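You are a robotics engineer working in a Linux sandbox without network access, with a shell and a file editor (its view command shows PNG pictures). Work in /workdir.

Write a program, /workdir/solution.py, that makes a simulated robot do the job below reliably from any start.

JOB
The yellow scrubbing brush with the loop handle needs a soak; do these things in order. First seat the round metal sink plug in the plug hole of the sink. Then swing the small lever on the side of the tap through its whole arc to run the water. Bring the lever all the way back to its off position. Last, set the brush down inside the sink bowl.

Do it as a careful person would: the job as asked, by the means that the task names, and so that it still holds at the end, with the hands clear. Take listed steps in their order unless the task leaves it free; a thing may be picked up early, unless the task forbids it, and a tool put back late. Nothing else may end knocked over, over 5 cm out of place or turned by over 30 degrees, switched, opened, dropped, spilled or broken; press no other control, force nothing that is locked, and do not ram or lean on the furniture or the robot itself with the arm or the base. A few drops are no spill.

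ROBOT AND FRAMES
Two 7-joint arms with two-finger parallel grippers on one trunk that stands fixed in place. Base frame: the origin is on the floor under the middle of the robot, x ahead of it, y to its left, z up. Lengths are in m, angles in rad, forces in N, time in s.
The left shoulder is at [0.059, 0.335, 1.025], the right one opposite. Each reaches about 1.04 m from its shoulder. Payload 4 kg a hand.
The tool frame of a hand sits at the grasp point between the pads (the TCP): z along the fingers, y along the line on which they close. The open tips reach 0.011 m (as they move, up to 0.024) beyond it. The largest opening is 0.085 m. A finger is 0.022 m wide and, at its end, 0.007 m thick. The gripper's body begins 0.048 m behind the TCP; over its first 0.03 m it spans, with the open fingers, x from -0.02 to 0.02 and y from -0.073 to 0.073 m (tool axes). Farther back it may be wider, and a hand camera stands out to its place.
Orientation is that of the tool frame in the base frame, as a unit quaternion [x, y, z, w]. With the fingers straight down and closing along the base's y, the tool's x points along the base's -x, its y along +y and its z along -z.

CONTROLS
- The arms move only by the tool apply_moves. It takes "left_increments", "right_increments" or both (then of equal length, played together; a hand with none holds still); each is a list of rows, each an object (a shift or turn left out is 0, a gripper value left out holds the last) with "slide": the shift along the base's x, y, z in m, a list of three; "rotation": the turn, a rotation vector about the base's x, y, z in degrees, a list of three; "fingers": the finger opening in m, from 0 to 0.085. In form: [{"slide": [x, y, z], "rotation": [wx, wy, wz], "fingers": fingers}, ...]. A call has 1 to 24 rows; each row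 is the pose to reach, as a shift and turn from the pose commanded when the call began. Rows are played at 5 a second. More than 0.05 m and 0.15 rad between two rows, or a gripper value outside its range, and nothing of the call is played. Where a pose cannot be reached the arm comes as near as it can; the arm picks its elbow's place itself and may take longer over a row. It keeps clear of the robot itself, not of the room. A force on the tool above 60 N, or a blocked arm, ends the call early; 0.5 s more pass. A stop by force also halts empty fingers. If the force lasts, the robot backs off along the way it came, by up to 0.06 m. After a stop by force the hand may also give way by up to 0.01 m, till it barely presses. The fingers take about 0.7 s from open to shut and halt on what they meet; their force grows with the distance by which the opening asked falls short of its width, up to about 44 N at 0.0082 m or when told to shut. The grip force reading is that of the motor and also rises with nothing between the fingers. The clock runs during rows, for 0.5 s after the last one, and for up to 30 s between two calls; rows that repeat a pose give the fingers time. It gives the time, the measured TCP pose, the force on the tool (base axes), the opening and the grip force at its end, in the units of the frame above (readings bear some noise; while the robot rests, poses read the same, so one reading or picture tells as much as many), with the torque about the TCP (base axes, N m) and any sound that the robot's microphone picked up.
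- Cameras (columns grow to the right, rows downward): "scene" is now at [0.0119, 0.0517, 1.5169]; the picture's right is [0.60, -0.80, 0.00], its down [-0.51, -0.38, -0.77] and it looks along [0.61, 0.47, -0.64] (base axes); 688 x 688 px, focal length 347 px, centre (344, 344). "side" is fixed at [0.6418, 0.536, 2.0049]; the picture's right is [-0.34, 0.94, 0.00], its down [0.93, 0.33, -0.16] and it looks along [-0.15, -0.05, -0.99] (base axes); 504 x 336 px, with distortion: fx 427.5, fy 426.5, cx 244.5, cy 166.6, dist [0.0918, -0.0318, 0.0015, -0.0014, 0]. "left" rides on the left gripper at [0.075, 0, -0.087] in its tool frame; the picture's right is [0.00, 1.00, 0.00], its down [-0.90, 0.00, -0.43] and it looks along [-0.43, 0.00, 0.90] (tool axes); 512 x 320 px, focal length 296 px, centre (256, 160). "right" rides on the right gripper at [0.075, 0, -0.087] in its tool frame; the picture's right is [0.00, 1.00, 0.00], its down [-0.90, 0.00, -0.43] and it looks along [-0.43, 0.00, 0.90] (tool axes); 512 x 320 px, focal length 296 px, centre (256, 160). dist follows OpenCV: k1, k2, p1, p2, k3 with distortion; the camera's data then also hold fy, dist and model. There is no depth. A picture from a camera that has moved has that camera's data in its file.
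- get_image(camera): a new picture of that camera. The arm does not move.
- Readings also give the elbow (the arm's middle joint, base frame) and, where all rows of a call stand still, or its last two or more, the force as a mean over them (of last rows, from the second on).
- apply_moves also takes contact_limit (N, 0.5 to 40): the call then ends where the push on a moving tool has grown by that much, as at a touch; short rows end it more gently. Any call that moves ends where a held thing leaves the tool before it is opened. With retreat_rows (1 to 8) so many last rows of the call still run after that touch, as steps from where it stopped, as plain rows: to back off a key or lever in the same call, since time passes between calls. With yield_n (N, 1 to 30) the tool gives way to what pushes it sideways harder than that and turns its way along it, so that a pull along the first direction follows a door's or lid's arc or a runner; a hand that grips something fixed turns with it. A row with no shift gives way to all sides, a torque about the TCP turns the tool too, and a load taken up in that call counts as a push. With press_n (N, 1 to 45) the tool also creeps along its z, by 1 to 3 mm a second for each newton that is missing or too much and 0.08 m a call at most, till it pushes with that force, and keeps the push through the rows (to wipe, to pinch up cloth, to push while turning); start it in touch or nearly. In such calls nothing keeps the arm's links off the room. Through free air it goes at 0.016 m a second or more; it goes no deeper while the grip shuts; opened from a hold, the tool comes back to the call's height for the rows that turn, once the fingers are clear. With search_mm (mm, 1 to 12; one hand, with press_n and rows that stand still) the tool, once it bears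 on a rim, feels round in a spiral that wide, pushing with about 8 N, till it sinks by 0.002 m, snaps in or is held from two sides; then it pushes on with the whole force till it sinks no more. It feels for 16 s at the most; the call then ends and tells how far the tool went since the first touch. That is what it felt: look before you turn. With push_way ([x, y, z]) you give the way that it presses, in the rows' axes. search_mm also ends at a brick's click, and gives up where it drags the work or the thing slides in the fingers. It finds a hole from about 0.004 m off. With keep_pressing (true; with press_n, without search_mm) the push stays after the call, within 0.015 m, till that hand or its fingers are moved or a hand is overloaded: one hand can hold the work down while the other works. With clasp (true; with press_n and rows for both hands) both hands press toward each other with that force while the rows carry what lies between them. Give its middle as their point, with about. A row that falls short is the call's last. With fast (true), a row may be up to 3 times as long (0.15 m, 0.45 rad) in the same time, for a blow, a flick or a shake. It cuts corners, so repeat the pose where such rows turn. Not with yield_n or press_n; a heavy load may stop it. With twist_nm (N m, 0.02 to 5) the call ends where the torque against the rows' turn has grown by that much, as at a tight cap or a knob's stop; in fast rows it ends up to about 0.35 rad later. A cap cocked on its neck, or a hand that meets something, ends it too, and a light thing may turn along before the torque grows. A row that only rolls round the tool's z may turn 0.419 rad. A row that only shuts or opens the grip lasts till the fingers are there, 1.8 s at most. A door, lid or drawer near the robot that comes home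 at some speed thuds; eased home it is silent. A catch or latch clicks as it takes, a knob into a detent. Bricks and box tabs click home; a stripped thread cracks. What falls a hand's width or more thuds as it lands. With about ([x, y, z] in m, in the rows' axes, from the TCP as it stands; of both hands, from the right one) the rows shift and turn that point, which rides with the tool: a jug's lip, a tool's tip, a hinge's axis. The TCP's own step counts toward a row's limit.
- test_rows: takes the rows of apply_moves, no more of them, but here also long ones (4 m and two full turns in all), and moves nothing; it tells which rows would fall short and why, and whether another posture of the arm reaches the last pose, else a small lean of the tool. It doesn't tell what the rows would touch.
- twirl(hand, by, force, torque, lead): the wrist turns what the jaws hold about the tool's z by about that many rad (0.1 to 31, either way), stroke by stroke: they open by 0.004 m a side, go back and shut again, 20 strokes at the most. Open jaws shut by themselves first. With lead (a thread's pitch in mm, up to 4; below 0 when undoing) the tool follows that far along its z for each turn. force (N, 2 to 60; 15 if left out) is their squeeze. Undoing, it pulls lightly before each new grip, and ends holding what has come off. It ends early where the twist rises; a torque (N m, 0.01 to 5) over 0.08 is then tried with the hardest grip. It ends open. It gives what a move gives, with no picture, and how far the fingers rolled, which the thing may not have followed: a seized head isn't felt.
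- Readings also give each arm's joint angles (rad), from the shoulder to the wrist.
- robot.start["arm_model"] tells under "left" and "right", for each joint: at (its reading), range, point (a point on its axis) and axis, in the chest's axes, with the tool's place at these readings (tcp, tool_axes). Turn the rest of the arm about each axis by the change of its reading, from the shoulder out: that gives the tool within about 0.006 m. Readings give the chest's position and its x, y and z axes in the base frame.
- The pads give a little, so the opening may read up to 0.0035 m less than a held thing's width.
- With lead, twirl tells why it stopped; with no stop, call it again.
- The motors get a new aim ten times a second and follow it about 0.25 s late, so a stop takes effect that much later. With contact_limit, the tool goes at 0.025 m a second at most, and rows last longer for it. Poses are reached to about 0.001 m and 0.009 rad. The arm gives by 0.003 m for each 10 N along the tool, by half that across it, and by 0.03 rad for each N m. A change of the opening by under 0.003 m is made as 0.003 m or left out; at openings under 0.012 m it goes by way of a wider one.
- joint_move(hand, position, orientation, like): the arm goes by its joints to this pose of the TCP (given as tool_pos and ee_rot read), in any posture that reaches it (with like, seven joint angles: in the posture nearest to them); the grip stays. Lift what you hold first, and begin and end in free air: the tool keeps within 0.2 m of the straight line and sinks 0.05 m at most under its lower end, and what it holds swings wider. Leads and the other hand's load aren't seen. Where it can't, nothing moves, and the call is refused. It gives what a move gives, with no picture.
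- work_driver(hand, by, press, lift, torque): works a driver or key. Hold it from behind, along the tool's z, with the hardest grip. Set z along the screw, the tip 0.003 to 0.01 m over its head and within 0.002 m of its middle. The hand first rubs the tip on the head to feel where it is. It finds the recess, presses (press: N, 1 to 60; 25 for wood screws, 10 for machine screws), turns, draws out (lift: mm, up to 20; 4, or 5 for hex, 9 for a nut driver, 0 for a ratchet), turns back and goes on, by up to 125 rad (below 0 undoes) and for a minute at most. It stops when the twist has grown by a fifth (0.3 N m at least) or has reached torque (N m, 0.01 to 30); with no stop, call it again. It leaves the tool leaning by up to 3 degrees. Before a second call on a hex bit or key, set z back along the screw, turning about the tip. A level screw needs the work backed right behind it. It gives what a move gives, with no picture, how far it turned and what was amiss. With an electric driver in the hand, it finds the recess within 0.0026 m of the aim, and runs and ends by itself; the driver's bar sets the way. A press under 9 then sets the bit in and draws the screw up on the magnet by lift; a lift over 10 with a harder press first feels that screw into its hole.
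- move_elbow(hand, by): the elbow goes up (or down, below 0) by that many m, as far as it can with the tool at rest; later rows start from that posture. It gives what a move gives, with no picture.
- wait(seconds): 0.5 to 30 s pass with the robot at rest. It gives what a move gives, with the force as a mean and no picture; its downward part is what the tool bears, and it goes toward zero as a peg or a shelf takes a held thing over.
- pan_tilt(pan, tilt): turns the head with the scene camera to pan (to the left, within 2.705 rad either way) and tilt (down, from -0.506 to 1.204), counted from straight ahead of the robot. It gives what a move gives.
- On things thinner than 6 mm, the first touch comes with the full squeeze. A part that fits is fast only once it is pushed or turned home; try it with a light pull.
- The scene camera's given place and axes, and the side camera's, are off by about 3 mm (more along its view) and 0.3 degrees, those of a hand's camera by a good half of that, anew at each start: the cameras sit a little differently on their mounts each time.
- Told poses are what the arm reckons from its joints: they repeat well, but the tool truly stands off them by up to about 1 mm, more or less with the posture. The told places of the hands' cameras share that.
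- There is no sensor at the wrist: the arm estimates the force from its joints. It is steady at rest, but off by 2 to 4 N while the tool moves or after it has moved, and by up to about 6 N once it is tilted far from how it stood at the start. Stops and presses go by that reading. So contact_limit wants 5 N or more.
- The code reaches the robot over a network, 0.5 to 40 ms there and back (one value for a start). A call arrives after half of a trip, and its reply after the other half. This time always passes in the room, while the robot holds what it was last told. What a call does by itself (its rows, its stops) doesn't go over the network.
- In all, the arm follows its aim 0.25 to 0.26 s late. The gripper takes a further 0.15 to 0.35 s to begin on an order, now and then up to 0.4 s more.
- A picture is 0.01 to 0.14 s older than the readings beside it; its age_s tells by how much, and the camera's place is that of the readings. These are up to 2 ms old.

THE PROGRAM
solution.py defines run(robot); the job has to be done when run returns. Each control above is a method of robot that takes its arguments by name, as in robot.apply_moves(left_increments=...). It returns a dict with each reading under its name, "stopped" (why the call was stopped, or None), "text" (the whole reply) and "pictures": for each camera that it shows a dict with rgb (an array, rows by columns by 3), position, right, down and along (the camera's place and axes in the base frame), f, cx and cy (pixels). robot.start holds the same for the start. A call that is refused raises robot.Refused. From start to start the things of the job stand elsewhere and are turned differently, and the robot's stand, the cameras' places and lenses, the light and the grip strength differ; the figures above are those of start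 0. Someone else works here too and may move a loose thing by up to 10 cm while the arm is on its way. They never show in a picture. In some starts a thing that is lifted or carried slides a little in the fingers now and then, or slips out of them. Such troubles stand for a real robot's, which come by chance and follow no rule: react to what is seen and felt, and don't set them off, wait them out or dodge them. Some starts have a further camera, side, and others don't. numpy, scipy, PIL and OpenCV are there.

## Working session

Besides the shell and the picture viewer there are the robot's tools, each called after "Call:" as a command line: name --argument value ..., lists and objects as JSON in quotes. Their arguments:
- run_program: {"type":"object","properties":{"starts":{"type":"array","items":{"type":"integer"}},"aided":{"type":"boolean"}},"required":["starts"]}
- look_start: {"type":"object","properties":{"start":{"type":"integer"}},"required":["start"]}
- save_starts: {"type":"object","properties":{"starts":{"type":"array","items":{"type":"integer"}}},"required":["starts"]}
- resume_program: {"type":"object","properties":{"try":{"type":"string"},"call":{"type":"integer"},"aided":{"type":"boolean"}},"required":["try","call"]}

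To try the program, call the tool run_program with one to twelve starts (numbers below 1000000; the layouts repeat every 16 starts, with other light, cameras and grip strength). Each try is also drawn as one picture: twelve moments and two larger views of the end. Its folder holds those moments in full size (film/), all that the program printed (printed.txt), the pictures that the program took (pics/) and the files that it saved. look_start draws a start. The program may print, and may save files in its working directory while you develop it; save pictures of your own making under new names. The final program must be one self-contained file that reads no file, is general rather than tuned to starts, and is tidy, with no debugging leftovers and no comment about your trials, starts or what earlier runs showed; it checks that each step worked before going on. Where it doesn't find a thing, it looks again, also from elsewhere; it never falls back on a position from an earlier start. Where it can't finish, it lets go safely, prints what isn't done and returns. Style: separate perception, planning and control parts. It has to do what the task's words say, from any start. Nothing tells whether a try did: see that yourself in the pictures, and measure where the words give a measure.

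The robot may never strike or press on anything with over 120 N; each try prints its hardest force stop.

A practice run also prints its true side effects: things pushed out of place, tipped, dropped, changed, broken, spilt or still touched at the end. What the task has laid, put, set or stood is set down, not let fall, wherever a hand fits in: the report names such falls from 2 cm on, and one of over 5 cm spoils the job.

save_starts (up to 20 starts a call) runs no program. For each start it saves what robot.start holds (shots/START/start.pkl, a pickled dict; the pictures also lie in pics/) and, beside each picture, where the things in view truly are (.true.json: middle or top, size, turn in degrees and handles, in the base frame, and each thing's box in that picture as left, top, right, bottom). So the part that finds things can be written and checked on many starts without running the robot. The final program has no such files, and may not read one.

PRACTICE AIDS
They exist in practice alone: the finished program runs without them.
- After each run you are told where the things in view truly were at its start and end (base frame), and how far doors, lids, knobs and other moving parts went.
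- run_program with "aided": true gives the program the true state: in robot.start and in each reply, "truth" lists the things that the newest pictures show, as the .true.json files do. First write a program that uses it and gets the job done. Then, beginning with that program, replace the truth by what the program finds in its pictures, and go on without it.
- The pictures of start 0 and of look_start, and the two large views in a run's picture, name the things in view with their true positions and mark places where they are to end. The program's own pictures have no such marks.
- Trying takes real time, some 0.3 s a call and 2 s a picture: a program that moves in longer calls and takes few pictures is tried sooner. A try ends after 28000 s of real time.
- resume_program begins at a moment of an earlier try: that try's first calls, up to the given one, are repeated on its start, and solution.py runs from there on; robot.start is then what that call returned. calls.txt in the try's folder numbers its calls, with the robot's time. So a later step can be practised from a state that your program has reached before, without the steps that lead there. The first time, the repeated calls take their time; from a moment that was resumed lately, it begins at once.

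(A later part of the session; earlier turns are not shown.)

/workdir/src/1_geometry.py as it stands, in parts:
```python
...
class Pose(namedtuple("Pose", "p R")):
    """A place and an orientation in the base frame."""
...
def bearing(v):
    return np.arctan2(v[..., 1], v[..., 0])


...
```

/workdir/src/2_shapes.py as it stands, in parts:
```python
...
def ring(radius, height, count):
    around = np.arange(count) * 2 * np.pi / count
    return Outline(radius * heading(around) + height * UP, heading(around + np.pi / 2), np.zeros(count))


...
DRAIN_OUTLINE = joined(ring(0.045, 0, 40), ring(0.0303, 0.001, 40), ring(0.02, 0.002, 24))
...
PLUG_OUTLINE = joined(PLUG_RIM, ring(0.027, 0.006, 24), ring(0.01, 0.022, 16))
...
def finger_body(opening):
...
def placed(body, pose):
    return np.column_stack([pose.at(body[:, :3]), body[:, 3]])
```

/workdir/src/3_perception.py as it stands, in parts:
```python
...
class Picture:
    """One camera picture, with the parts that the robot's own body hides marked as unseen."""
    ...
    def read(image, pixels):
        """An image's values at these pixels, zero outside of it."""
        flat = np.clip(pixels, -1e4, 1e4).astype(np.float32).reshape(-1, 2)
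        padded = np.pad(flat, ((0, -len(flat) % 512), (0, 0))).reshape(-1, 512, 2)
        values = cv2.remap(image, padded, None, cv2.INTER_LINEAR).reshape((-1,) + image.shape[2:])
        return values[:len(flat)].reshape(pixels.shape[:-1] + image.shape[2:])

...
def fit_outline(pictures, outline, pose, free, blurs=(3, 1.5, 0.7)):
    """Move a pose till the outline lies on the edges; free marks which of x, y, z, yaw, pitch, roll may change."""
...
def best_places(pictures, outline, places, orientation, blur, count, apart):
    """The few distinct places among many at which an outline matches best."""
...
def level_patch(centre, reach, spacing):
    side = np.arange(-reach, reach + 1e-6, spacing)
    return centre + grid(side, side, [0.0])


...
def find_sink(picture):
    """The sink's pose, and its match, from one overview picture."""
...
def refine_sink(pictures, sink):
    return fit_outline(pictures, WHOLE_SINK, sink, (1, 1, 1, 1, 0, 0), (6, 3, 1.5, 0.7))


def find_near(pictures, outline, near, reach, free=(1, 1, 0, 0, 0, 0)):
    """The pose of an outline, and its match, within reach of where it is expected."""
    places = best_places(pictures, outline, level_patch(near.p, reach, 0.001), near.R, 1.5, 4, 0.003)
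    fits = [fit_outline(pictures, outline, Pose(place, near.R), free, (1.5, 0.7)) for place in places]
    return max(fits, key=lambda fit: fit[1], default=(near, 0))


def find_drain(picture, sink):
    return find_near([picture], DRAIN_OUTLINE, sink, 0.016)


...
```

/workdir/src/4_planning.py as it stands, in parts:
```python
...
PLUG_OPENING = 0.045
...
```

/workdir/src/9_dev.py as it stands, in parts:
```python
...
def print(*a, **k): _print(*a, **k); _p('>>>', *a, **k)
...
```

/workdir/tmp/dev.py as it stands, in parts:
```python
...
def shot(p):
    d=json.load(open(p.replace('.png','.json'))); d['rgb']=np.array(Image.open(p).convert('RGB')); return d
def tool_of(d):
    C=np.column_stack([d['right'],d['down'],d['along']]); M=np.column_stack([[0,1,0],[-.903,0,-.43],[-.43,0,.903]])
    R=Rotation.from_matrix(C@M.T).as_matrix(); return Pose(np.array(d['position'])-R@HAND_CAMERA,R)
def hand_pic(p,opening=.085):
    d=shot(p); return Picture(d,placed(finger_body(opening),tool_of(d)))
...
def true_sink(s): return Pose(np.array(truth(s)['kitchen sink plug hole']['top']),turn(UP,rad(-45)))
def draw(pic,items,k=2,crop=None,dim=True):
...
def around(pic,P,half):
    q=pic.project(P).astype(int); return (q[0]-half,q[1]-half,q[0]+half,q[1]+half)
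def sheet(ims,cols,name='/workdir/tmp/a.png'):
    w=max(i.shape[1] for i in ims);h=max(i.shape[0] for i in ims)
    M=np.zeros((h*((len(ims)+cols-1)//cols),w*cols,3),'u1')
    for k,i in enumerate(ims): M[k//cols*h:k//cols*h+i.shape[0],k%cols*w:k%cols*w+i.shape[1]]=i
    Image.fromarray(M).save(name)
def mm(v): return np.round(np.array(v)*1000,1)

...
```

```bash
cd /workdir && cat src/3_perception.py && cat tmp/dev.py && ls runs/018_start201/pics | head -40
```

```text
# ======================================================================================
# Perception
# ======================================================================================

class Picture:
    """One camera picture, with the parts that the robot's own body hides marked as unseen."""

    def __init__(self, shot, own_body=()):
        self.rgb = np.ascontiguousarray(shot["rgb"], np.uint8)
        self.camera = Pose(np.array(shot["position"], float),
                           np.column_stack([shot["right"], shot["down"], shot["along"]]))
        self.focal = float(shot["f"])
        self.centre = np.array([shot["cx"], shot["cy"]], float) - 0.5
        self.seen = np.zeros(self.rgb.shape[:2], np.uint8)
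        self.seen[2:-2, 2:-2] = 1
        self._hide(own_body)
        self._edges = {}
        self._yellow = None

    def _hide(self, spheres):
        rows, columns = np.indices(self.seen.shape)
        rays = self.rays(np.stack([columns, rows], -1)).astype(np.float32)
        for *centre, radius in spheres:
            towards = centre - self.camera.p
            if length(towards) > 1.2 * radius:
                self.seen[rays @ towards.astype(np.float32) > np.sqrt(towards @ towards - radius ** 2)] = 0

    def project(self, points):
        local = self.camera.local(points)
        return self.centre + self.focal * local[..., :2] / np.maximum(local[..., 2:], 1e-3)

    def rays(self, pixels):
        flat = (np.asarray(pixels, float) - self.centre) / self.focal
        return unit(np.concatenate([flat, np.ones_like(flat[..., :1])], -1) @ self.camera.R.T)

    def on_level(self, pixels, height):
        """Where the rays through these pixels meet a level plane."""
        rays = self.rays(pixels)
        return self.camera.p + rays * (height - self.camera.p[2]) / np.minimum(rays[..., 2:], -1e-3)

    def pixel_size(self, point):
        return length(point - self.camera.p) / self.focal

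    @staticmethod
    def read(image, pixels):
        """An image's values at these pixels, zero outside of it."""
        flat = np.clip(pixels, -1e4, 1e4).astype(np.float32).reshape(-1, 2)
        padded = np.pad(flat, ((0, -len(flat) % 512), (0, 0))).reshape(-1, 512, 2)
        values = cv2.remap(image, padded, None, cv2.INTER_LINEAR).reshape((-1,) + image.shape[2:])
        return values[:len(flat)].reshape(pixels.shape[:-1] + image.shape[2:])

    def sees(self, points):
        return self.read(self.seen, self.project(points)) > 0

    def edges(self, blur):
        """Per pixel: the edge direction as a doubled angle, weighted by clarity, and whether it is seen."""
        if 0 not in self._edges:
            grey = cv2.GaussianBlur(self.rgb.mean(2, dtype=np.float32), (0, 0), 0.7)
            gx, gy = cv2.Sobel(grey, -1, 1, 0) / 8, cv2.Sobel(grey, -1, 0, 1) / 8
            energy = gx * gx + gy * gy
            grain = max(1.5, 6 * np.percentile(energy, 50))
            weight = self.seen / (0.5 * energy + 0.5 * cv2.GaussianBlur(energy, (0, 0), 2.5) + grain)
            self._edges[0] = np.dstack([(gx * gx - gy * gy) * weight, 2 * gx * gy * weight]).astype(np.float32)
        if blur not in self._edges:
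            self._edges[blur] = cv2.GaussianBlur(self._edges[0], (0, 0), blur)
        return np.dstack([self._edges[blur], self.seen])

    def yellow(self):
        """Per pixel: how surely it has the brush's strong yellow, from 0 to 1."""
        if self._yellow is None:
            rgb = cv2.GaussianBlur(self.rgb.astype(np.float32), (0, 0), 0.7)
            low, high = rgb.min(2), rgb.max(2)
            pale = (low > 0.74 * high) & (high > 70) & (high < 250) & (self.seen > 0)
            if pale.sum() > 500:
                white = np.median(rgb[pale] / high[pale, None], 0)
                rgb = rgb / white
            red, green, blue = np.moveaxis(rgb + 4, 2, 0)
            strength = np.clip(((red - blue) / red - 0.24) / 0.14, 0, 1)
            hue = (green - blue) / np.maximum(red - blue, 1)
            self._yellow = (strength * np.clip((0.3 - np.abs(hue - 0.76)) / 0.1, 0, 1)
                            * np.clip((red - 25) / 20, 0, 1)).astype(np.float32)
        return self._yellow


def outline_match(pictures, outline, places, turns, blur):
    """How well the pictures' edges follow an outline, for a batch of poses: near 0 by chance, about 1 at best."""
    points = places[:, None] + outline.points @ np.swapaxes(turns, -1, -2)
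    tangents = np.broadcast_to(outline.tangents @ np.swapaxes(turns, -1, -2), points.shape)
    total, count = 0, 0
    for picture in pictures:
        contour = points
        if outline.radii.any():
            contour = points + outline.radii[:, None] * unit(np.cross(tangents, points - picture.camera.p))
        pixels = picture.project(contour)
        dx, dy = np.moveaxis(unit(picture.project(contour + 1e-3 * tangents) - pixels), -1, 0)
        a, b, seen = np.moveaxis(picture.read(picture.edges(blur), pixels), -1, 0)
        total = total + (seen * (a * (dy * dy - dx * dx) - 2 * b * dx * dy)).sum(-1)
        count = count + seen.sum(-1)
    return total / np.maximum(count, 0.5 * len(pictures) * len(outline.points))


def pose_rows(rows):
    """Places and orientations from rows of x, y, z, yaw, pitch, roll."""
    return rows[:, :3], Rotation.from_euler("ZYX", rows[:, 3:6]).as_matrix()


def row_of(pose):
    return np.concatenate([pose.p, Rotation.from_matrix(pose.R).as_euler("ZYX")])


def pose_of(row):
    places, turns = pose_rows(np.array([row]))
    return Pose(places[0], turns[0])


def fit_outline(pictures, outline, pose, free, blurs=(3, 1.5, 0.7)):
    """Move a pose till the outline lies on the edges; free marks which of x, y, z, yaw, pitch, roll may change."""
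    row = row_of(pose)
    pixel = min(picture.pixel_size(pose.p) for picture in pictures)
    size = length(outline.points).max()
    scale = np.array(free) * pixel * np.array([1, 1, 1, 1 / size, 1 / size, 1 / size])
    for blur in blurs:
        row, match = climb(lambda rows: outline_match(pictures, outline, *pose_rows(rows), blur),
                           row, scale * blur, rounds=3)
    return pose_of(row), match


def best_places(pictures, outline, places, orientation, blur, count, apart):
    """The few distinct places among many at which an outline matches best."""
    values = np.concatenate([outline_match(pictures, outline, places[i:i + 2000], orientation, blur)
                             for i in range(0, len(places), 2000)] or [np.zeros(0)])
    found = []
    while len(found) < count and len(values) and values.max() > 0:
        found.append(places[np.argmax(values)])
        values[length(places - found[-1]) < apart] = 0
    return found


def level_patch(centre, reach, spacing):
    side = np.arange(-reach, reach + 1e-6, spacing)
    return centre + grid(side, side, [0.0])


def room_direction(picture, height):
    """The direction, within a quarter turn, in which the long level edges of the room run."""
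    lines = cv2.createLineSegmentDetector().detect(cv2.cvtColor(picture.rgb, cv2.COLOR_RGB2GRAY))[0]
    if lines is None:
        return 0.0
    pixels = lines.reshape(-1, 2, 2)
    ends = picture.on_level(pixels, height)
    near = (length(ends - picture.camera.p).max(1) < 1.6) & picture.sees(ends.mean(1))
    weights = near * length(pixels[:, 1] - pixels[:, 0])
    angles = rad(np.arange(0, 90, 0.5))
    votes = np.exp(60 * (np.cos(4 * (bearing(ends[:, 1] - ends[:, 0]) - angles[:, None])) - 1)) @ weights
    return angles[np.argmax(votes)]


WHOLE_SINK = joined(SINK_OUTLINE, ring(0.045, 0, 16), ring(0.0303, 0.001, 16),
                    moved(TAP_OUTLINE, Pose(TAP_ON_SINK, np.eye(3))))


def find_sink(picture):
    """The sink's pose, and its match, from one overview picture."""
    square = room_direction(picture, USUAL_WORKTOP_HEIGHT)
    places = level_patch((USUAL_WORKTOP_HEIGHT - BOWL_DEPTH) * UP, 1.3, 0.012)
    places = places[(length(places[:, :2]) > 0.4) & (length(places[:, :2]) < 1.3) & picture.sees(places)]
    fits = []
    for yaw in square + rad([0, 90, 180, 270]):
        orientation = turn(UP, yaw)
        facing = places[unit(places * [1, 1, 0]) @ orientation[:, 1] > 0.5]
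        for place in best_places([picture], SINK_OUTLINE, facing, orientation, 3, 3, 0.04):
            fits.append(fit_outline([picture], WHOLE_SINK, Pose(place, orientation), (1, 1, 1, 1, 0, 0)))
    return max(fits, key=lambda fit: fit[1], default=(None, 0))


def refine_sink(pictures, sink):
    return fit_outline(pictures, WHOLE_SINK, sink, (1, 1, 1, 1, 0, 0), (6, 3, 1.5, 0.7))


def find_near(pictures, outline, near, reach, free=(1, 1, 0, 0, 0, 0)):
    """The pose of an outline, and its match, within reach of where it is expected."""
    places = best_places(pictures, outline, level_patch(near.p, reach, 0.001), near.R, 1.5, 4, 0.003)
    fits = [fit_outline(pictures, outline, Pose(place, near.R), free, (1.5, 0.7)) for place in places]
    return max(fits, key=lambda fit: fit[1], default=(near, 0))


def find_drain(picture, sink):
    return find_near([picture], DRAIN_OUTLINE, sink, 0.016)


def drain_darkness(picture, sink):
    """Near 1 where the black gap of the open drain shows, near 0 where something bright covers it."""
    drain, _ = find_drain(picture, sink)
    levels = []
    for circle, share in ((DRAIN_GAP, 75), (AROUND_DRAIN, 50)):
        points = drain.at(circle.points)
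        points = points[picture.sees(points)]
        if len(points) < 8:
            return 1.0
        levels.append(np.percentile(picture.read(picture.rgb, picture.project(points)).mean(1), share))
    return 1 - levels[0] / max(levels[1], 1)


def find_swing(pictures, outline, tap, axis, angles, slack=(0.0,)):
    """The angle by which a part of the tap stands turned about one of the tap's axes; its place may have slack."""
    turns = tap.R @ turn(axis, angles)
    values = np.max([outline_match(pictures, outline, np.tile(tap.at(offset), (len(angles), 1)), turns, 1)
                     - 30 * length(offset) for offset in grid(slack, slack, slack)], 0)
    return angles[np.argmax(values)], values.max()


def find_spout(pictures, tap):
    return find_swing(pictures, SPOUT_OUTLINE, tap, UP, rad(np.arange(-80, 80, 0.5)))


def find_lever(pictures, tap):
    return find_swing(pictures, LEVER_OUTLINE, tap, X, rad(np.arange(-15, 60, 0.25)), (-0.001, 0, 0.001))


def find_tap(pictures, near):
    """The tap's pose and its match: first from its body, then from its body and its lever together."""
    fits = []
    for rise in (-0.003, 0, 0.003):
        tap, _ = find_near(pictures, TAP_OUTLINE, near.shifted(rise * UP), 0.012)
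        lever = moved(LEVER_OUTLINE, Pose(np.zeros(3), turn(X, find_lever(pictures, tap)[0])))
        fits.append(fit_outline(pictures, joined(TAP_OUTLINE, lever), tap, (1, 1, 0, 0, 0, 0)))
    return max(fits, key=lambda fit: fit[1])


def bowl_margin(local):
    """How far points of the sink's frame lie inside the bowl's walls; below 0 outside."""
    half = np.array([BOWL_HALF_WIDTH, (BOWL_BACK - BOWL_FRONT) / 2]) - BOWL_CORNER
    beyond = np.abs(local[..., :2] - [0, (BOWL_BACK + BOWL_FRONT) / 2]) - half
    return BOWL_CORNER - length(np.maximum(beyond, 0)) - np.minimum(beyond.max(-1), 0)


def resting_places(picture, sink, stride, above=0.0):
    """Per surface, the worktop and the bowl's floor: the pixels that show it, and the places under them."""
    rows, columns = picture.seen.shape
    pixels = grid(np.arange(0, columns, stride), np.arange(0, rows, stride))
    pixels = pixels[picture.seen[pixels[:, 1], pixels[:, 0]] > 0]
    for level in (BOWL_DEPTH, 0.0):
        places = picture.on_level(pixels, sink.p[2] + level + above) - above * UP
        local = sink.local(places)
        on_worktop = (local[:, 1] > WORKTOP_FRONT) & (local[:, 1] < WALL) & (length(places[:, :2]) < 1.15)
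        valid = on_worktop & (bowl_margin(local) < 0) if level else bowl_margin(local) > 0.015
        yield pixels[valid], places[valid]


def plug_likeness(picture, pose):
    """How well the plug's outline matches; less where it is partly hidden, on yellow or only a few pixels wide."""
    match = outline_match([picture], PLUG_OUTLINE, pose.p[None], pose.R, 1)[0]
    shown = picture.sees(pose.at(PLUG_RIM.points)).mean()
    yellow = picture.read(picture.yellow(), picture.project(pose.at(0.8 * PLUG_RIM.points))).mean()
    return match * min(1, 0.3 + shown) - 0.25 * yellow - 20 * picture.pixel_size(pose.p)


def find_plugs(picture, sink):
    """Poses at which the plug may lie, each with its likeness, the best first. The open drain is left out."""
    far = picture.pixel_size(sink.p) > 0.0018
    keep_off = 0.028 if far or drain_darkness(picture, sink) > 0.45 else -1
    fits = []
    for _, places in resting_places(picture, sink, 2 if far else 3):
        places = places[length(places - sink.p) > keep_off]
        for place in best_places([picture], PLUG_OUTLINE, places, np.eye(3), 1.5 if far else 3, 6, 0.012):
            pose, _ = fit_outline([picture], PLUG_OUTLINE, Pose(place, np.eye(3)), (1, 1, 0, 0, 0, 0))
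            if length(pose.p - sink.p) > keep_off:
                fits.append((pose, plug_likeness(picture, pose)))
    return sorted(fits, key=lambda fit: -fit[1])


def track_plug(picture, near):
    """The pose of the plug in the hand, close to where it is expected."""
    return find_near([picture], PLUG_OUTLINE, near, 0.008, (1, 1, 1, 0, 0, 0))


def window(image, zoom, corner, size):
    """A part of a scaled image, zero beyond its border."""
    return cv2.warpAffine(image, np.column_stack([zoom * np.eye(2), -corner]), (int(size[0]), int(size[1])))


def silhouette(hulls, shape):
    mask = np.zeros(shape, np.uint8)
    for hull in hulls:
        cv2.fillConvexPoly(mask, cv2.convexHull(np.int32(hull * 16)), 1, cv2.LINE_8, 4)
    return mask


def brush_match(picture, pose, enough=0.3):
    """The share of yellow within the brush's silhouette, less that around it; lower unless enough of it is in view."""
    if picture.camera.local(pose.at(BRUSH_CORNERS))[:, 2].min() < 0.04:
        return 0.0
    pixel = picture.pixel_size(pose.at(BRUSH_MIDDLE))
    zoom, band = min(1, pixel / 0.001), int(np.clip(0.01 / pixel, 3, 10))
    hulls = [zoom * picture.project(pose.at(part)) for part in YELLOW_PARTS + [BRISTLES]]
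    corner = np.floor(np.vstack(hulls).min(0)) - band
    size = np.minimum(np.vstack(hulls).max(0) - corner + band + 2, 400).astype(int)
    *hulls, bristles = [hull - corner for hull in hulls]
    inside = silhouette(hulls, size[::-1])
    area = cv2.countNonZero(inside)
    if pose.local(picture.camera.p)[2] < BRISTLES[:, 2].max():
        inside &= 1 - silhouette([bristles], size[::-1])
    around = cv2.dilate(inside, np.ones((2 * band + 1, 2 * band + 1), np.uint8)) - inside
    seen, yellow = (window(image, zoom, corner, size) for image in (picture.seen, picture.yellow()))
    shown = cv2.countNonZero(inside & seen) / max(area, 1)
    return min(1, shown / enough) * (cv2.mean(yellow, inside & seen)[0] - cv2.mean(yellow, around & seen)[0])


def resting_brush(row):
    """The brush's pose from a row: x and y of its middle, the height of its lowest point, yaw, pitch and roll."""
    orientation = Rotation.from_euler("ZYX", row[3:]).as_matrix()
    place = row[:3] - orientation @ BRUSH_MIDDLE
    place[2] = row[2] - (BRUSH_CORNERS @ orientation[2]).min()
    return Pose(place, orientation)


def fit_brush(picture, start):
    """Move a rough row onto the yellow. Unless it stands or lies flat, the brush may rest on something low."""
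    flat = start[5] in BRUSH_ROLLS

    def rating(row, enough):
        lift = row[2] - start[2]
        doubt = 0.03 * (start[5] != 0) + 0.07 * (not flat) + 0.08 * abs(row[4]) + max(1.5 * lift, -15 * lift)
        return brush_match(picture, resting_brush(row), enough) - doubt

    steps = (0.005, 0.005, 0, 0.1, 0, 0) if flat else (0.004, 0.004, 0.004, 0.08, 0.1, 0.2)
    best, _ = climb(lambda rows: [rating(row, 0.3) for row in rows], start, steps)
    return resting_brush(best), rating(best, 0.55)


def yellow_spots(picture, sink):
    """Places on the worktop and in the bowl over which the picture shows much yellow."""
    for pixels, places in resting_places(picture, sink, 3, above=BRUSH_MIDDLE[2]):
        if len(places):
            width = np.clip(0.025 / picture.pixel_size(places[len(places) // 2]), 4, 30)
            values = picture.read(cv2.GaussianBlur(picture.yellow() * picture.seen, (0, 0), width), pixels)
            for _ in range(3):
                if values.max() > 0.15:
                    yield (place := places[np.argmax(values)])
                    values[length(places - place) < 0.08] = 0


def rough_brushes(picture, spot, roll):
    """For every heading: the row near a spot at which the brush covers the most yellow and the least else."""
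    half, reach = 40, 20
    zoom, centre = picture.pixel_size(spot + BRUSH_MIDDLE) / 0.003, picture.project(spot + BRUSH_MIDDLE)
    evidence = window((2 * picture.yellow() - 1) * picture.seen, zoom, zoom * centre - half - reach,
                      [2 * (half + reach)] * 2)
    for yaw in rad(np.arange(0, 360, 15)):
        row = np.array([*spot, yaw, 0, roll])
        pose = resting_brush(row)
        middle = picture.project(pose.at(BRUSH_MIDDLE))
        hulls = [half + zoom * (picture.project(pose.at(part)) - middle) for part in YELLOW_PARTS]
        cover = cv2.matchTemplate(evidence, np.float32(silhouette(hulls, (2 * half,) * 2)), cv2.TM_CCORR)
        shift = np.array(cv2.minMaxLoc(cover)[3]) - reach
        row[:2] = picture.on_level(centre + shift / zoom, pose.at(BRUSH_MIDDLE)[2])[:2]
        yield row


def find_brushes(picture, sink):
    """Poses in which the brush may stand, lie or lean, each with its match, the best first."""
    spots, fits = list(yellow_spots(picture, sink)), []
    for rolls, count in ((BRUSH_ROLLS, 3), (LEANING_ROLLS, 1)):
        for roll in rolls:
            rows = [row for spot in spots for row in rough_brushes(picture, spot, roll)]
            rows.sort(key=lambda row: -brush_match(picture, resting_brush(row)))
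            fits += [fit_brush(picture, row) for row in rows[:count]]
        fits.sort(key=lambda fit: -fit[1])
        if not fits or not 0.25 < fits[0][1] < 0.75 or picture.pixel_size(fits[0][0].p) > 0.0015:
            break
    return fits


import sys,glob,json,pickle,time,os
import numpy as np
from PIL import Image
_src=''.join(open(f).read() for f in sorted(glob.glob('/workdir/src/[1-6]_*.py')))
exec(compile(_src,'solution','exec'))
def shot(p):
    d=json.load(open(p.replace('.png','.json'))); d['rgb']=np.array(Image.open(p).convert('RGB')); return d
def tool_of(d):
    C=np.column_stack([d['right'],d['down'],d['along']]); M=np.column_stack([[0,1,0],[-.903,0,-.43],[-.43,0,.903]])
    R=Rotation.from_matrix(C@M.T).as_matrix(); return Pose(np.array(d['position'])-R@HAND_CAMERA,R)
def hand_pic(p,opening=.085):
    d=shot(p); return Picture(d,placed(finger_body(opening),tool_of(d)))
def truth(s):
    T={}
    for f in sorted(glob.glob(f'/workdir/shots/{s%16}/pics/*.true.json')):
        for t in json.load(open(f))['things']: T[t['name']]=t
    return T
def true_sink(s): return Pose(np.array(truth(s)['kitchen sink plug hole']['top']),turn(UP,rad(-45)))
def draw(pic,items,k=2,crop=None,dim=True):
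    im=pic.rgb.copy()
    if dim: im[pic.seen==0]=im[pic.seen==0]//2+np.array([0,0,90],'u1')
    x0,y0,x1,y1=crop or (0,0,im.shape[1],im.shape[0])
    im=cv2.warpAffine(im,np.array([[k,0,(-x0+.5)*k-.5],[0,k,(-y0+.5)*k-.5]],float),(int((x1-x0)*k),int((y1-y0)*k)),flags=cv2.INTER_CUBIC)
    for o,pose,col in items:
        P=pose.at(o.points); P=P+o.radii[:,None]*unit(np.cross(o.tangents@pose.R.T,P-pic.camera.p))
        for q in (pic.project(P)-[x0,y0]+.5)*k: cv2.circle(im,(int(q[0]),int(q[1])),1,col,-1)
    return im
def around(pic,P,half):
    q=pic.project(P).astype(int); return (q[0]-half,q[1]-half,q[0]+half,q[1]+half)
def sheet(ims,cols,name='/workdir/tmp/a.png'):
    w=max(i.shape[1] for i in ims);h=max(i.shape[0] for i in ims)
    M=np.zeros((h*((len(ims)+cols-1)//cols),w*cols,3),'u1')
    for k,i in enumerate(ims): M[k//cols*h:k//cols*h+i.shape[0],k%cols*w:k%cols*w+i.shape[1]]=i
    Image.fromarray(M).save(name)
def mm(v): return np.round(np.array(v)*1000,1)

def run_pics(d):
    """list of (Picture, logentry, truthdict, toolpose) for a run folder"""
    L=json.load(open(d+'/log.json')); fs=sorted(f for f in glob.glob(d+'/pics/*.png') if not os.path.basename(f).startswith('000_'))
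    assert len(fs)==len(L),(len(fs),len(L))
    return list(zip(fs,L))
def load(f,l):
    tool=Pose(np.array(l['pos']),Rotation.from_quat(l['rot']).as_matrix())
    T={t['name']:t for t in l.get('truth') or []}
    if l['cam']=='left': body=placed(finger_body(l['opening'])+[0,0,0,.002],tool)
    else:
        rt=Pose(np.array(l['rpos']),Rotation.from_quat(l['rrot']).as_matrix())
        body=np.vstack([placed(hand_body(l['opening']),tool),arm_body(np.array([.059,.335,1.025]),np.array(l['elbow']),tool.backed(.31).p),placed(hand_body(.085),rt),arm_body(np.array([.059,-.335,1.025]),np.array(l['relbow']),rt.backed(.31).p)])
    return Picture(shot(f),body),tool,T
def true_brush(T):
    b=T['scrubbing brush']; R=turn(UP,rad(b['yaw'])); return Pose(np.array(b['centre'])-R@[0,0,.042],R)
def draw_brush(pic,pose,im=None,col=(255,0,0),k=1):
    im=cv2.resize(pic.rgb,None,fx=k,fy=k,interpolation=cv2.INTER_CUBIC) if im is None else im
    for part in YELLOW_PARTS: cv2.polylines(im,[cv2.convexHull(np.int32((pic.project(pose.at(part))+.5)*k))],True,col,1)
    return im
def gray(a): return np.dstack([np.uint8(np.clip(a,0,1)*255)]*3)
def true_brush(T):
    b=T['scrubbing brush']; c=np.array(b['centre']); best=None
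    if b['tilt']<3 or not b.get('handles'):
        R=turn(UP,rad(b['yaw'])); return Pose(c-R@[0,0,.042],R)
    for s in (1,-1):
        R=turn(UP,rad(b['yaw']))@turn(X,s*rad(b['tilt']))
        e=length(c+R@[-.009,0,.033]-b['handles'][0])
        if best is None or e<best[0]: best=(e,Pose(c-R@[0,0,.042],R))
    return best[1]
000_left.json
000_left.png
000_right.json
000_right.png
000_scene.json
000_scene.png
000_side.json
000_side.png
005_scene.json
005_scene.png
009_left.json
009_left.png
012_left.json
012_left.png
016_left.json
016_left.png
019_left.json
019_left.png
024_left.json
024_left.png
030_left.json
030_left.png
033_left.json
033_left.png
048_left.json
048_left.png
052_left.json
052_left.png
056_left.json
056_left.png
061_left.json
061_left.png
066_left.json
066_left.png
070_left.json
070_left.png
084_left.json
084_left.png
089_left.json
089_left.png
```

View /workdir/runs/018_start201/film.png

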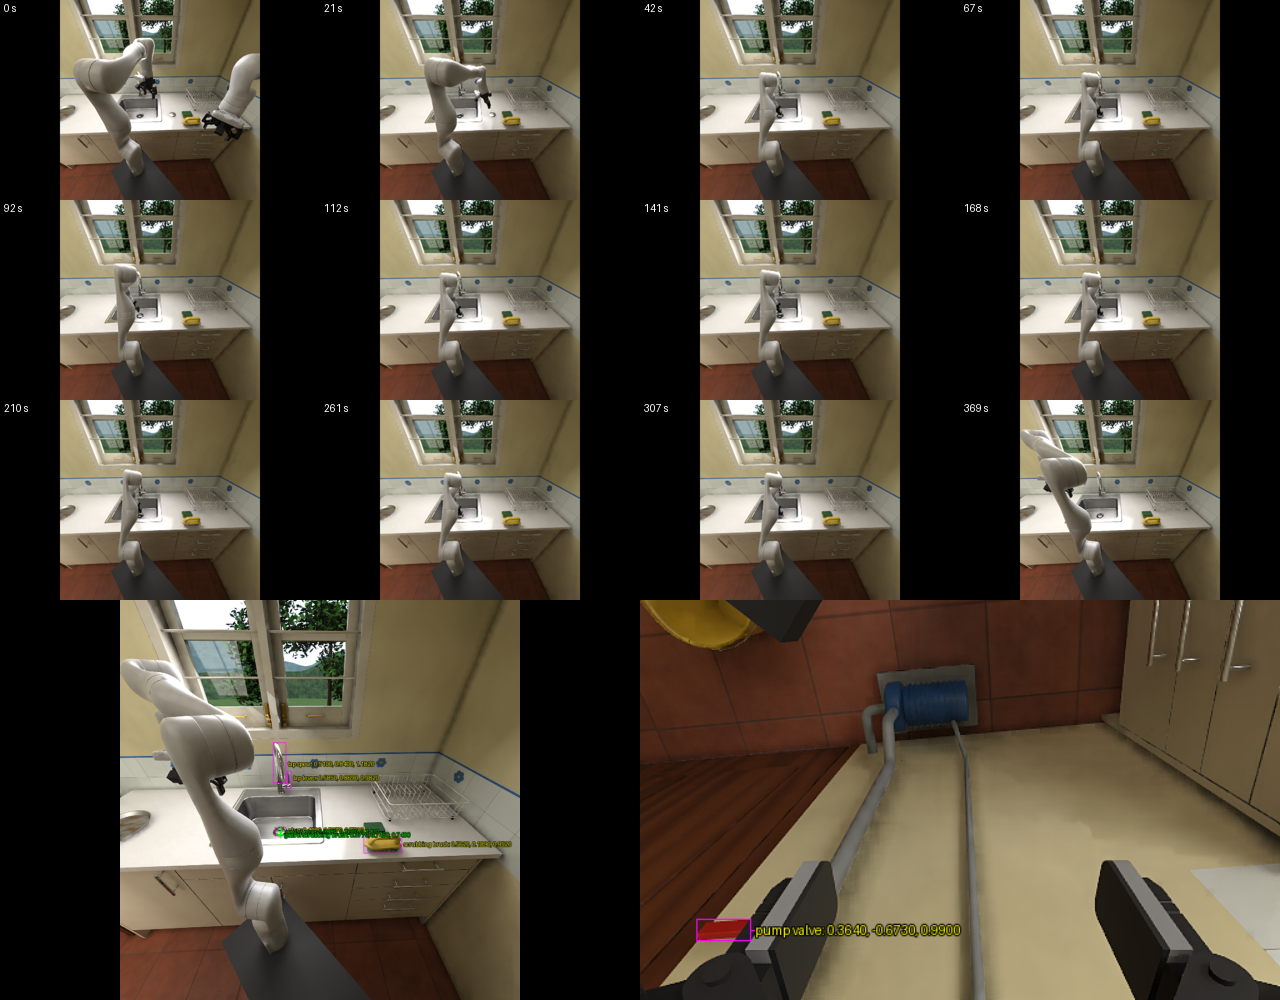

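```bash
cd /workdir && cat > tmp/t28.py <<'E'
exec(open('/workdir/tmp/dev.py').read())
d=sys.argv[1]; s=int(d.split('start')[1]); S=true_sink(s)
fs=sorted(f for f in glob.glob(d+'/pics/*_left.png') if '000_' not in f)
ov=Picture(shot(sorted(glob.glob(d+'/pics/*_scene.png'))[1]))
sink,m=refine_sink([hand_pic(f) for f in fs[:2]],S)
print('sink err',mm(sink.p-S.p),round(m,2))
ims=[]
for f in fs[4:int(sys.argv[2])]:
    p=hand_pic(f,.02); t=tool_of(shot(f))
    dr,md=find_drain(p,sink)
    pl,mp=find_near([p],PLUG_OUTLINE,Pose(dr.p,np.eye(3)),.015)
    print(os.path.basename(f),'tool',mm(t.p-S.p),'drain',mm(dr.p-S.p),round(md,2),'plug',mm(pl.p-S.p),round(mp,2))
    ims.append(draw(p,[(DRAIN_OUTLINE,dr,(255,0,0)),(PLUG_OUTLINE,pl,(0,255,0))],k=2,crop=around(p,S.p,100),dim=False))
sheet(ims,4)
E
python3 tmp/t28.py runs/018_start201 12; sed -n 25,52p runs/018_start201/calls.txt | cut -c1-150
```

```text
sink err [-2.7 -3.3  0.6] 0.84
024_left.png tool [ 148.6 -385.8  203.2] drain [-2.7 -3.3  0.6] 0 plug [-2.7 -3.3  0.6] 0
030_left.png tool [  4.8   2.7 142.7] drain [-2.  -1.5  0.6] 1.0 plug [-1.2 -1.1  0.6] 0.61
033_left.png tool [-3.2  0.1 79.5] drain [-2.3 -1.3  0.6] 0.56 plug [2.3 0.2 0.6] 0.39
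048_left.png tool [-18.1  -2.8  90.8] drain [-1.9 -1.5  0.6] 0.52 plug [-0.5 -1.   0.6] 0.66
052_left.png tool [-55.7 -16.8 147.6] drain [-2.2 -1.7  0.6] 0.53 plug [-0.9 -1.5  0.6] 0.65
056_left.png tool [-15.4  -5.1  86.6] drain [-2.2 -1.5  0.6] 0.52 plug [-0.3 -0.8  0.6] 0.67
061_left.png tool [-1.2 -0.5 33.2] drain [-4.4 -2.9  0.6] 0.4 plug [-1.2 -1.8  0.6] 0.52
066_left.png tool [  3.7   2.1 143. ] drain [-2.  -1.5  0.6] 0.99 plug [-1.  -1.   0.6] 0.59
25 38.0 s get_image
26 39.5 s apply_moves
27 40.5 s wait
28 40.5 s get_image
29 41.7 s apply_moves
30 42.4 s apply_moves
31 44.7 s apply_moves
32 46.9 s apply_moves
33 49.0 s apply_moves
34 50.7 s apply_moves
35 51.6 s apply_moves
36 52.5 s apply_moves
37 53.9 s apply_moves
38 55.1 s apply_moves
39 56.1 s wait
40 56.2 s get_image
41 57.4 s apply_moves
42 58.4 s apply_moves
43 59.4 s wait
44 59.4 s get_image
45 61.1 s apply_moves
46 62.1 s wait
47 62.2 s get_image
48 63.2 s apply_moves
49 66.0 s apply_moves
50 67.0 s wait
51 67.0 s get_image
52 68.2 s apply_moves
```

View /workdir/tmp/a.png

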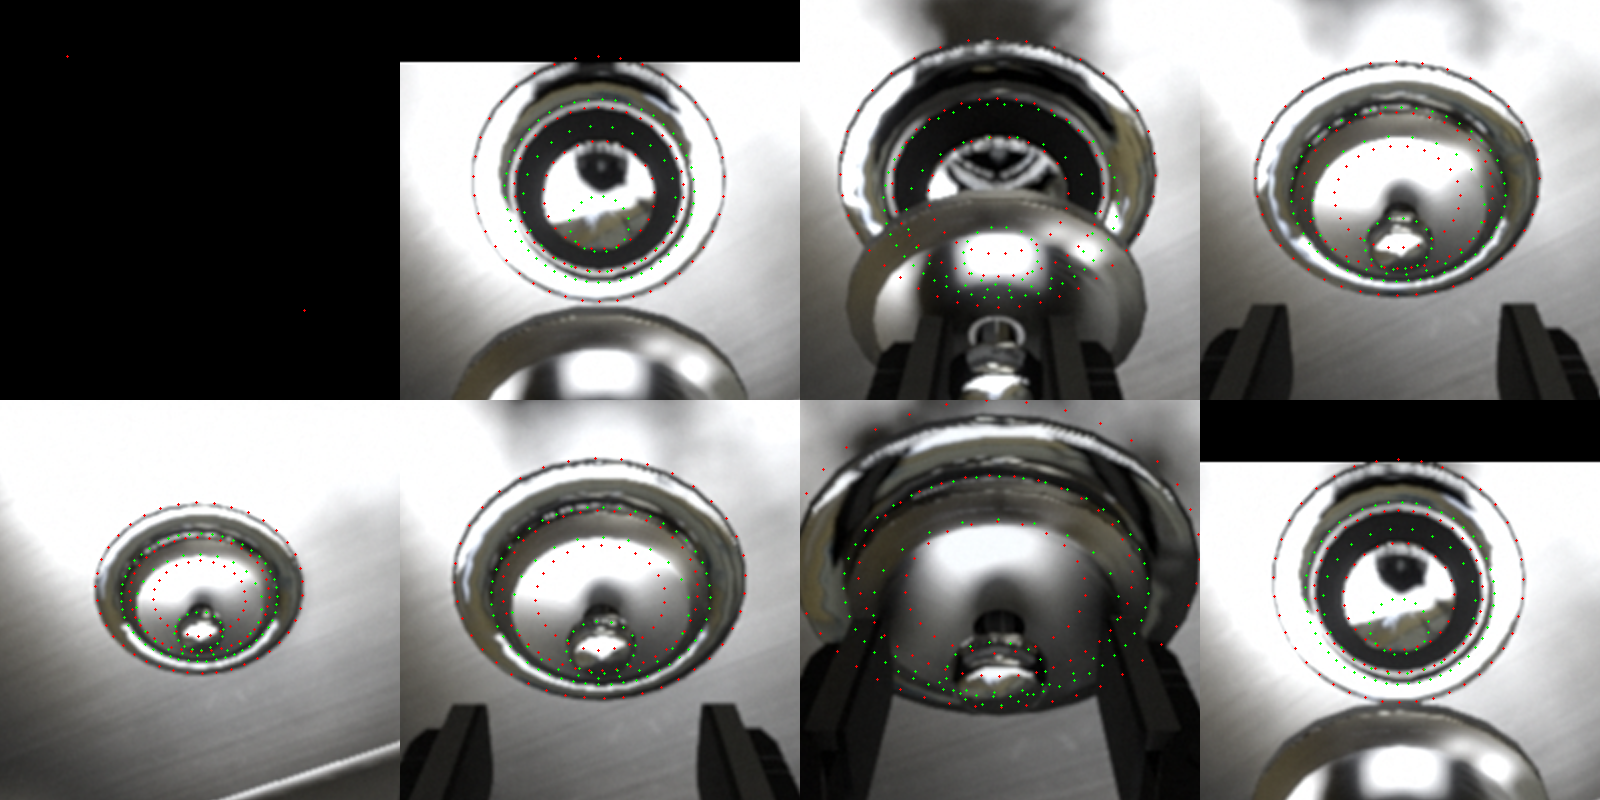

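```bash
cd /workdir && cat > tmp/t29.py <<'E'
exec(open('/workdir/tmp/dev.py').read())
for d in sys.argv[1:]:
    s=int(d.split('start')[1]); S=true_sink(s)
    fs=sorted(f for f in glob.glob(d+'/pics/*_left.png') if '000_' not in f)
    ov=Picture(shot(sorted(glob.glob(d+'/pics/*_scene.png'))[1]))
    rough,m0=find_sink(ov)
    P=[hand_pic(f) for f in fs[:2]]
    sink,m=refine_sink(P,rough)
    s2,m2=refine_sink(P,S)
    print(d,'rough',mm(rough.p-S.p),round(m0,2),'sink err',mm(sink.p-S.p),round(np.degrees(bearing(sink.R[:,0]))+45,2),round(m,2),' from truth',mm(s2.p-S.p),round(m2,2))
E
python3 tmp/t29.py runs/018_start* runs/014_start*
```

```text
runs/018_start200 rough [ 3.6  5.7 -3.9] 0.61 sink err [-4.2 -2.4  2.6] -0.25 0.88  from truth [-4.3 -2.4  2.4] 0.88
runs/018_start201 rough [  0.7  10.6 -10.7] 0.59 sink err [-2.7 -3.1  0.5] 0.01 0.84  from truth [-2.7 -3.3  0.6] 0.84
runs/018_start202 rough [ 1.2  9.2 -9.9] 0.63 sink err [-1.6 -3.   3.5] -0.07 0.85  from truth [-1.5 -3.   3.3] 0.85
runs/018_start203 rough [ 6.   2.5 -7.9] 0.58 sink err [-2.8  1.6  0.5] 0.08 0.86  from truth [-2.8  1.3  0.6] 0.86
runs/018_start204 rough [  2.9   5.5 -14.5] 0.57 sink err [-3.  -2.4  1.2] -0.05 0.86  from truth [-3.1 -2.4  1.2] 0.86
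runs/018_start205 rough [ 6.   0.5 -9.9] 0.63 sink err [ 1.  -0.7 -0.3] 0.31 0.88  from truth [ 0.9 -0.6 -0.3] 0.88
runs/018_start206 rough [  1.4   1.8 -13.1] 0.61 sink err [0.5 0.9 1.4] 0.07 0.87  from truth [0.6 0.9 1.5] 0.87
runs/018_start207 rough [ 4.8  4.6 -2.8] 0.56 sink err [-1.7  0.5 -0.3] 0.06 0.85  from truth [-1.8  0.4 -0.4] 0.85
runs/014_start112 rough [-2.3  4.3  0.5] 0.59 sink err [-0.1 -2.5  0.8] 0.29 0.85  from truth [ 0.  -2.5  0.6] 0.85
runs/014_start113 rough [-0.5  9.  -9.9] 0.55 sink err [-0.2 -2.  -1.6] 0.32 0.84  from truth [-0.  -2.1 -1.8] 0.84
runs/014_start114 rough [ -3.7   0.6 -18.7] 0.56 sink err [-1.5 -3.5  1.6] 0.05 0.87  from truth [-1.5 -3.6  1.5] 0.87
runs/014_start115 rough [ 5.   1.4 -8.7] 0.59 sink err [-4.   1.4 -1.2] 0.31 0.88  from truth [-4.   1.3 -1. ] 0.88
runs/014_start116 rough [  3.5   6.8 -13. ] 0.58 sink err [ 1.6 -2.6 -1.5] 0.05 0.85  from truth [ 1.5 -2.7 -1.5] 0.85
runs/014_start117 rough [ 3.8  7.7 -8.5] 0.61 sink err [-0.5 -1.2  2. ] -0.1 0.87  from truth [-0.6 -1.2  2.1] 0.87
runs/014_start118 rough [ 5.7  1.5 -5.4] 0.55 sink err [-0.2 -2.5  0.2] 0.25 0.87  from truth [-0.3 -2.4  0.3] 0.87
runs/014_start119 rough [ -3.9   5.1 -16.4] 0.57 sink err [-3.6 -2.   2.6] -0.22 0.85  from truth [-3.6 -2.1  2.7] 0.85
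```

```bash
cd /workdir && grep -n "PLUG_OPENING" src/4_planning.py | head -3; cat > tmp/t30.py <<'E'
exec(open('/workdir/tmp/dev.py').read())
d='runs/018_start201'; S=true_sink(201)
fs=sorted(f for f in glob.glob(d+'/pics/*_left.png') if '000_' not in f)
def hp(f,o):
    dd=shot(f); return Picture(dd,placed(finger_body(o)+[0,0,0,.002],tool_of(dd)))
sink,m=refine_sink([hand_pic(f) for f in fs[:2]],S)
hole,mh=find_drain(hp(d+'/pics/030_left.png',.02),sink); print('hole',mm(hole.p-S.p),mh)
ims=[]
for o in (.02,PLUG_OPENING):
    p=hp(d+'/pics/048_left.png',o)
    places=best_places([p],PLUG_OUTLINE,level_patch(hole.p,.015,.001),np.eye(3),1.5,4,.003)
    for pl in places:
        f,m=fit_outline([p],PLUG_OUTLINE,Pose(pl,np.eye(3)),(1,1,0,0,0,0),(1.5,.7)); print(o,mm(f.p-hole.p),round(m,3))
    f,m=find_near([p],PLUG_OUTLINE,Pose(hole.p,np.eye(3)),.015)
    ims.append(draw(p,[(PLUG_OUTLINE,f,(0,255,0)),(ring(.045,0,40),hole,(255,0,0))],k=4,crop=around(p,S.p,90),dim=True))
sheet(ims,2)
E
python3 tmp/t30.py
```

```text
10:PLUG_OPENING = 0.045
220:        tool = self.best(options, grasp_poses, working_body(PLUG_OPENING), "the plug")
221:        return Grasp(plug.inverse().times(tool), PLUG_OPENING)
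hole [-2.  -1.5  0.6] 0.9966629254989333
0.02 [1.7 0.5 0. ] 0.656
0.02 [1.6 0.5 0. ] 0.656
0.02 [8.9 6.2 0. ] 0.538
0.02 [1.7 0.5 0. ] 0.655
0.045 [1.7 0.5 0. ] 0.656
0.045 [1.6 0.5 0. ] 0.656
0.045 [8.9 6.2 0. ] 0.538
0.045 [1.7 0.5 0. ] 0.655
```

View /workdir/tmp/a.png

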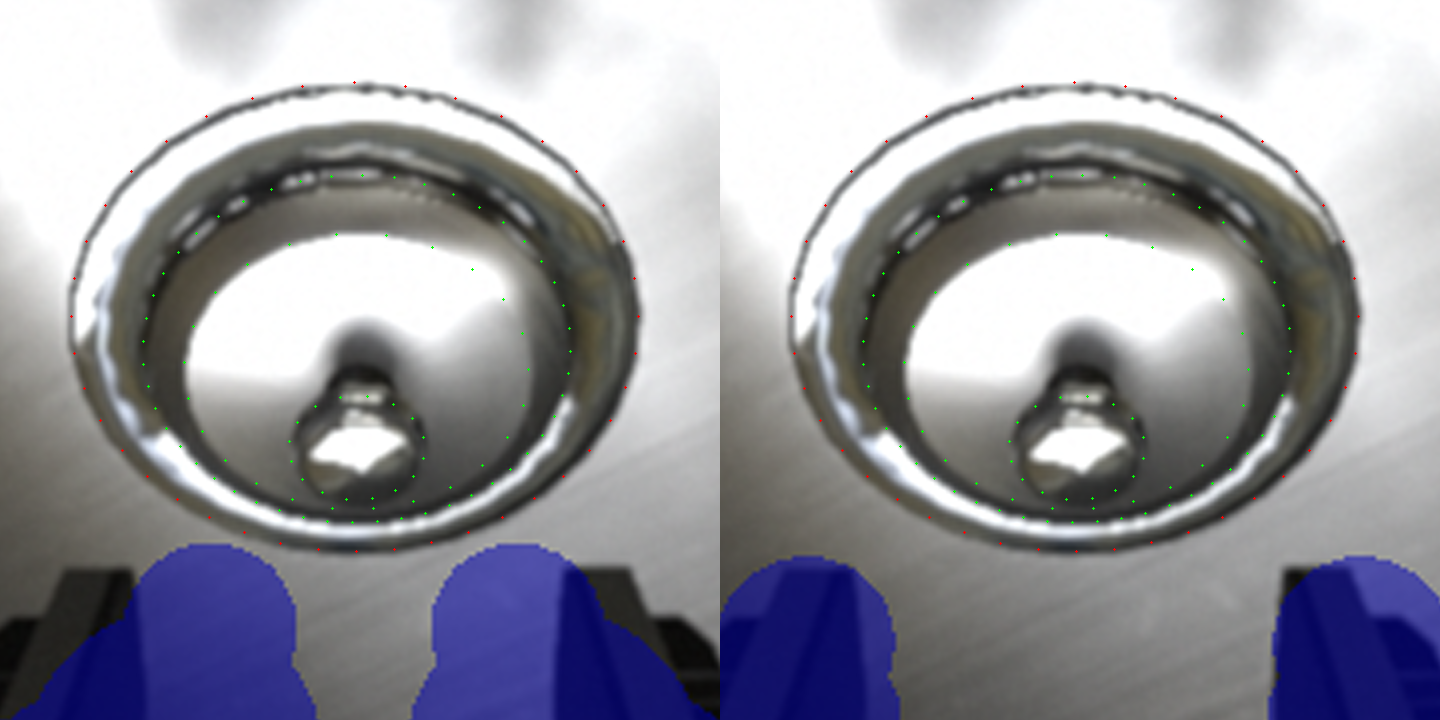

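```bash
cd /workdir && cat src/9_dev.py && cat build.sh && grep -n "def set_sink" -A14 src/4_planning.py && ./build.sh
```

```text
# ---- DEV ONLY
import json as _json, time as _time, sys as _sys
_L = {'n': 0, 'truth': {}, 'log': []}
_call = Link.call
_F = open('dev.txt', 'w'); _print = print
def _p(*a, **k): _print(*a, **k, file=_F); _F.flush()
def print(*a, **k): _print(*a, **k); _p('>>>', *a, **k)
def _r(v, k=1): return np.round(np.array(v, float), k).tolist()
def _dcall(self, name, **a):
    r = _call(self, name, **a); _L['n'] += 1
    _L['truth'] = {t['name']: t for t in r.get('truth') or []} or _L['truth']
    fr = _sys._getframe(1); names = []
    while fr and len(names) < (6 if name in ('get_image', 'wait') else 5): names.append(fr.f_code.co_name); fr = fr.f_back
    who = '<'.join(n for n in names[1:] if n not in ('follow', 'move', 'run', 'attempt', '<module>', 'hand', 'head'))
    if name == 'get_image':
        r0, r = r, self.readings
        _L['log'].append(dict(cam=a['camera'], who=who, t=r['time'], opening=r['left_opening'], pos=r['left_tool_pos'], rot=r['left_ee_rot'], elbow=r['left_elbow'], rpos=r['right_tool_pos'], rrot=r['right_ee_rot'], relbow=r['right_elbow'], truth=r.get('truth')))
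        _json.dump(_L['log'], open('log.json', 'w'))
        _p(f"  [{_L['n']}] pic {len(_L['log'])} {a['camera']} {who}"); r = r0
    elif name != 'wait':
        X_ = [l for l in r['text'].split('\n') if not l.startswith(('left_', 'right_', 'chest', 'head', 'time', 'left j', 'right j', 'stopped in'))]
        _p(f"  [{_L['n']}] t{r['time']} {who} {r['left_tool_pos']} F{r['left_force']} op{r['left_opening']} q{_r(r['left_joint angles'])} e{r['left_elbow'][2]}", ('STOP ' + r['stopped'][:130]) if r['stopped'] else '', ('TEXT ' + str(X_)) if X_ else '')
    return r
Link.call = _dcall
def _wrap(name, key=None):
    f = globals()[name]
    def g(*a, **k):
        t = _time.process_time(); out = f(*a, **k); o = out
        if isinstance(o, list): _p('   ', name, 'others', [round(float(x[1]), 2) for x in o[1:5]], end=''); o = o[0] if o else (None, 0)
        T = _L['truth'].get(key); e = ''
        if isinstance(o[0], Pose):
            row = row_of(o[0]); d = f'{_r(row[:3], 4)} ypr{_r(np.degrees(row[3:]))}'
            if T:
                c = o[0].at({'plug': [0, 0, .0135], 'scrubbing brush': [0, 0, .042]}.get(key, [0, 0, 0]))
                e = f"ERR {_r((c - T.get('centre', T.get('top'))) * 1000)} yaw {T.get('yaw')} tilt {T.get('tilt')}"
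        else:
            d = None if o[0] is None else round(float(np.degrees(o[0])), 1); e = f"true {T.get('now')}" if T else ''
        _p(f'    = {name} {d} m={float(o[1]):.2f} {e} ({_time.process_time() - t:.1f}s)')
        return out
    globals()[name] = g
for _n, _k in dict(find_sink='kitchen sink plug hole', refine_sink='kitchen sink plug hole', find_drain='kitchen sink plug hole', find_tap=None, find_spout='tap spout', find_lever='tap lever', find_plugs='plug', track_plug='plug', find_brushes='scrubbing brush').items(): _wrap(_n, _k)
PLUG = PLUG._replace(find=find_plugs); BRUSH = BRUSH._replace(find=find_brushes)

_la = lever_angle
def lever_angle(tap, p):
    a = _la(tap, p); _p('      tool angle', round(float(np.degrees(a)), 2)); return a
#!/bin/bash
cd /workdir
if [ "$1" = final ]; then cat src/[1-6]_*.py > solution.py; else cat src/[1-6]_*.py src/9_dev.py $2 > solution.py; fi
python3 -c "import ast;ast.parse(open('solution.py').read())"
82:    def set_sink(self, sink, tap, spout_angle):
83-        self.sink, self.tap = sink, tap
84-        axis = polyline(np.vstack([[0, 0, -0.05], SPOUT_AXIS]), 0.02)[0]
85-        self.spout = placed(np.column_stack([axis, np.full(len(axis), 0.016)]),
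86-                            Pose(tap.p, tap.R @ turn(UP, spout_angle)))
87-
88-    def note_lever(self):
89-        """Keep clear of the lever from now on."""
90-        self.things["lever"] = placed(LEVER_BODY, self.tap)
91-
92-    def posture(self, pose):
93-        """With the elbow up: its place, the wrist's, the last joint's angle, and the ease (below 0 near a limit)."""
94-        wrist = pose.backed(WRIST_TO_TCP).p
95-        span, out = length(wrist - self.shoulder), unit(wrist - self.shoulder)
96-        above = unit(UP - out * out[2])
```

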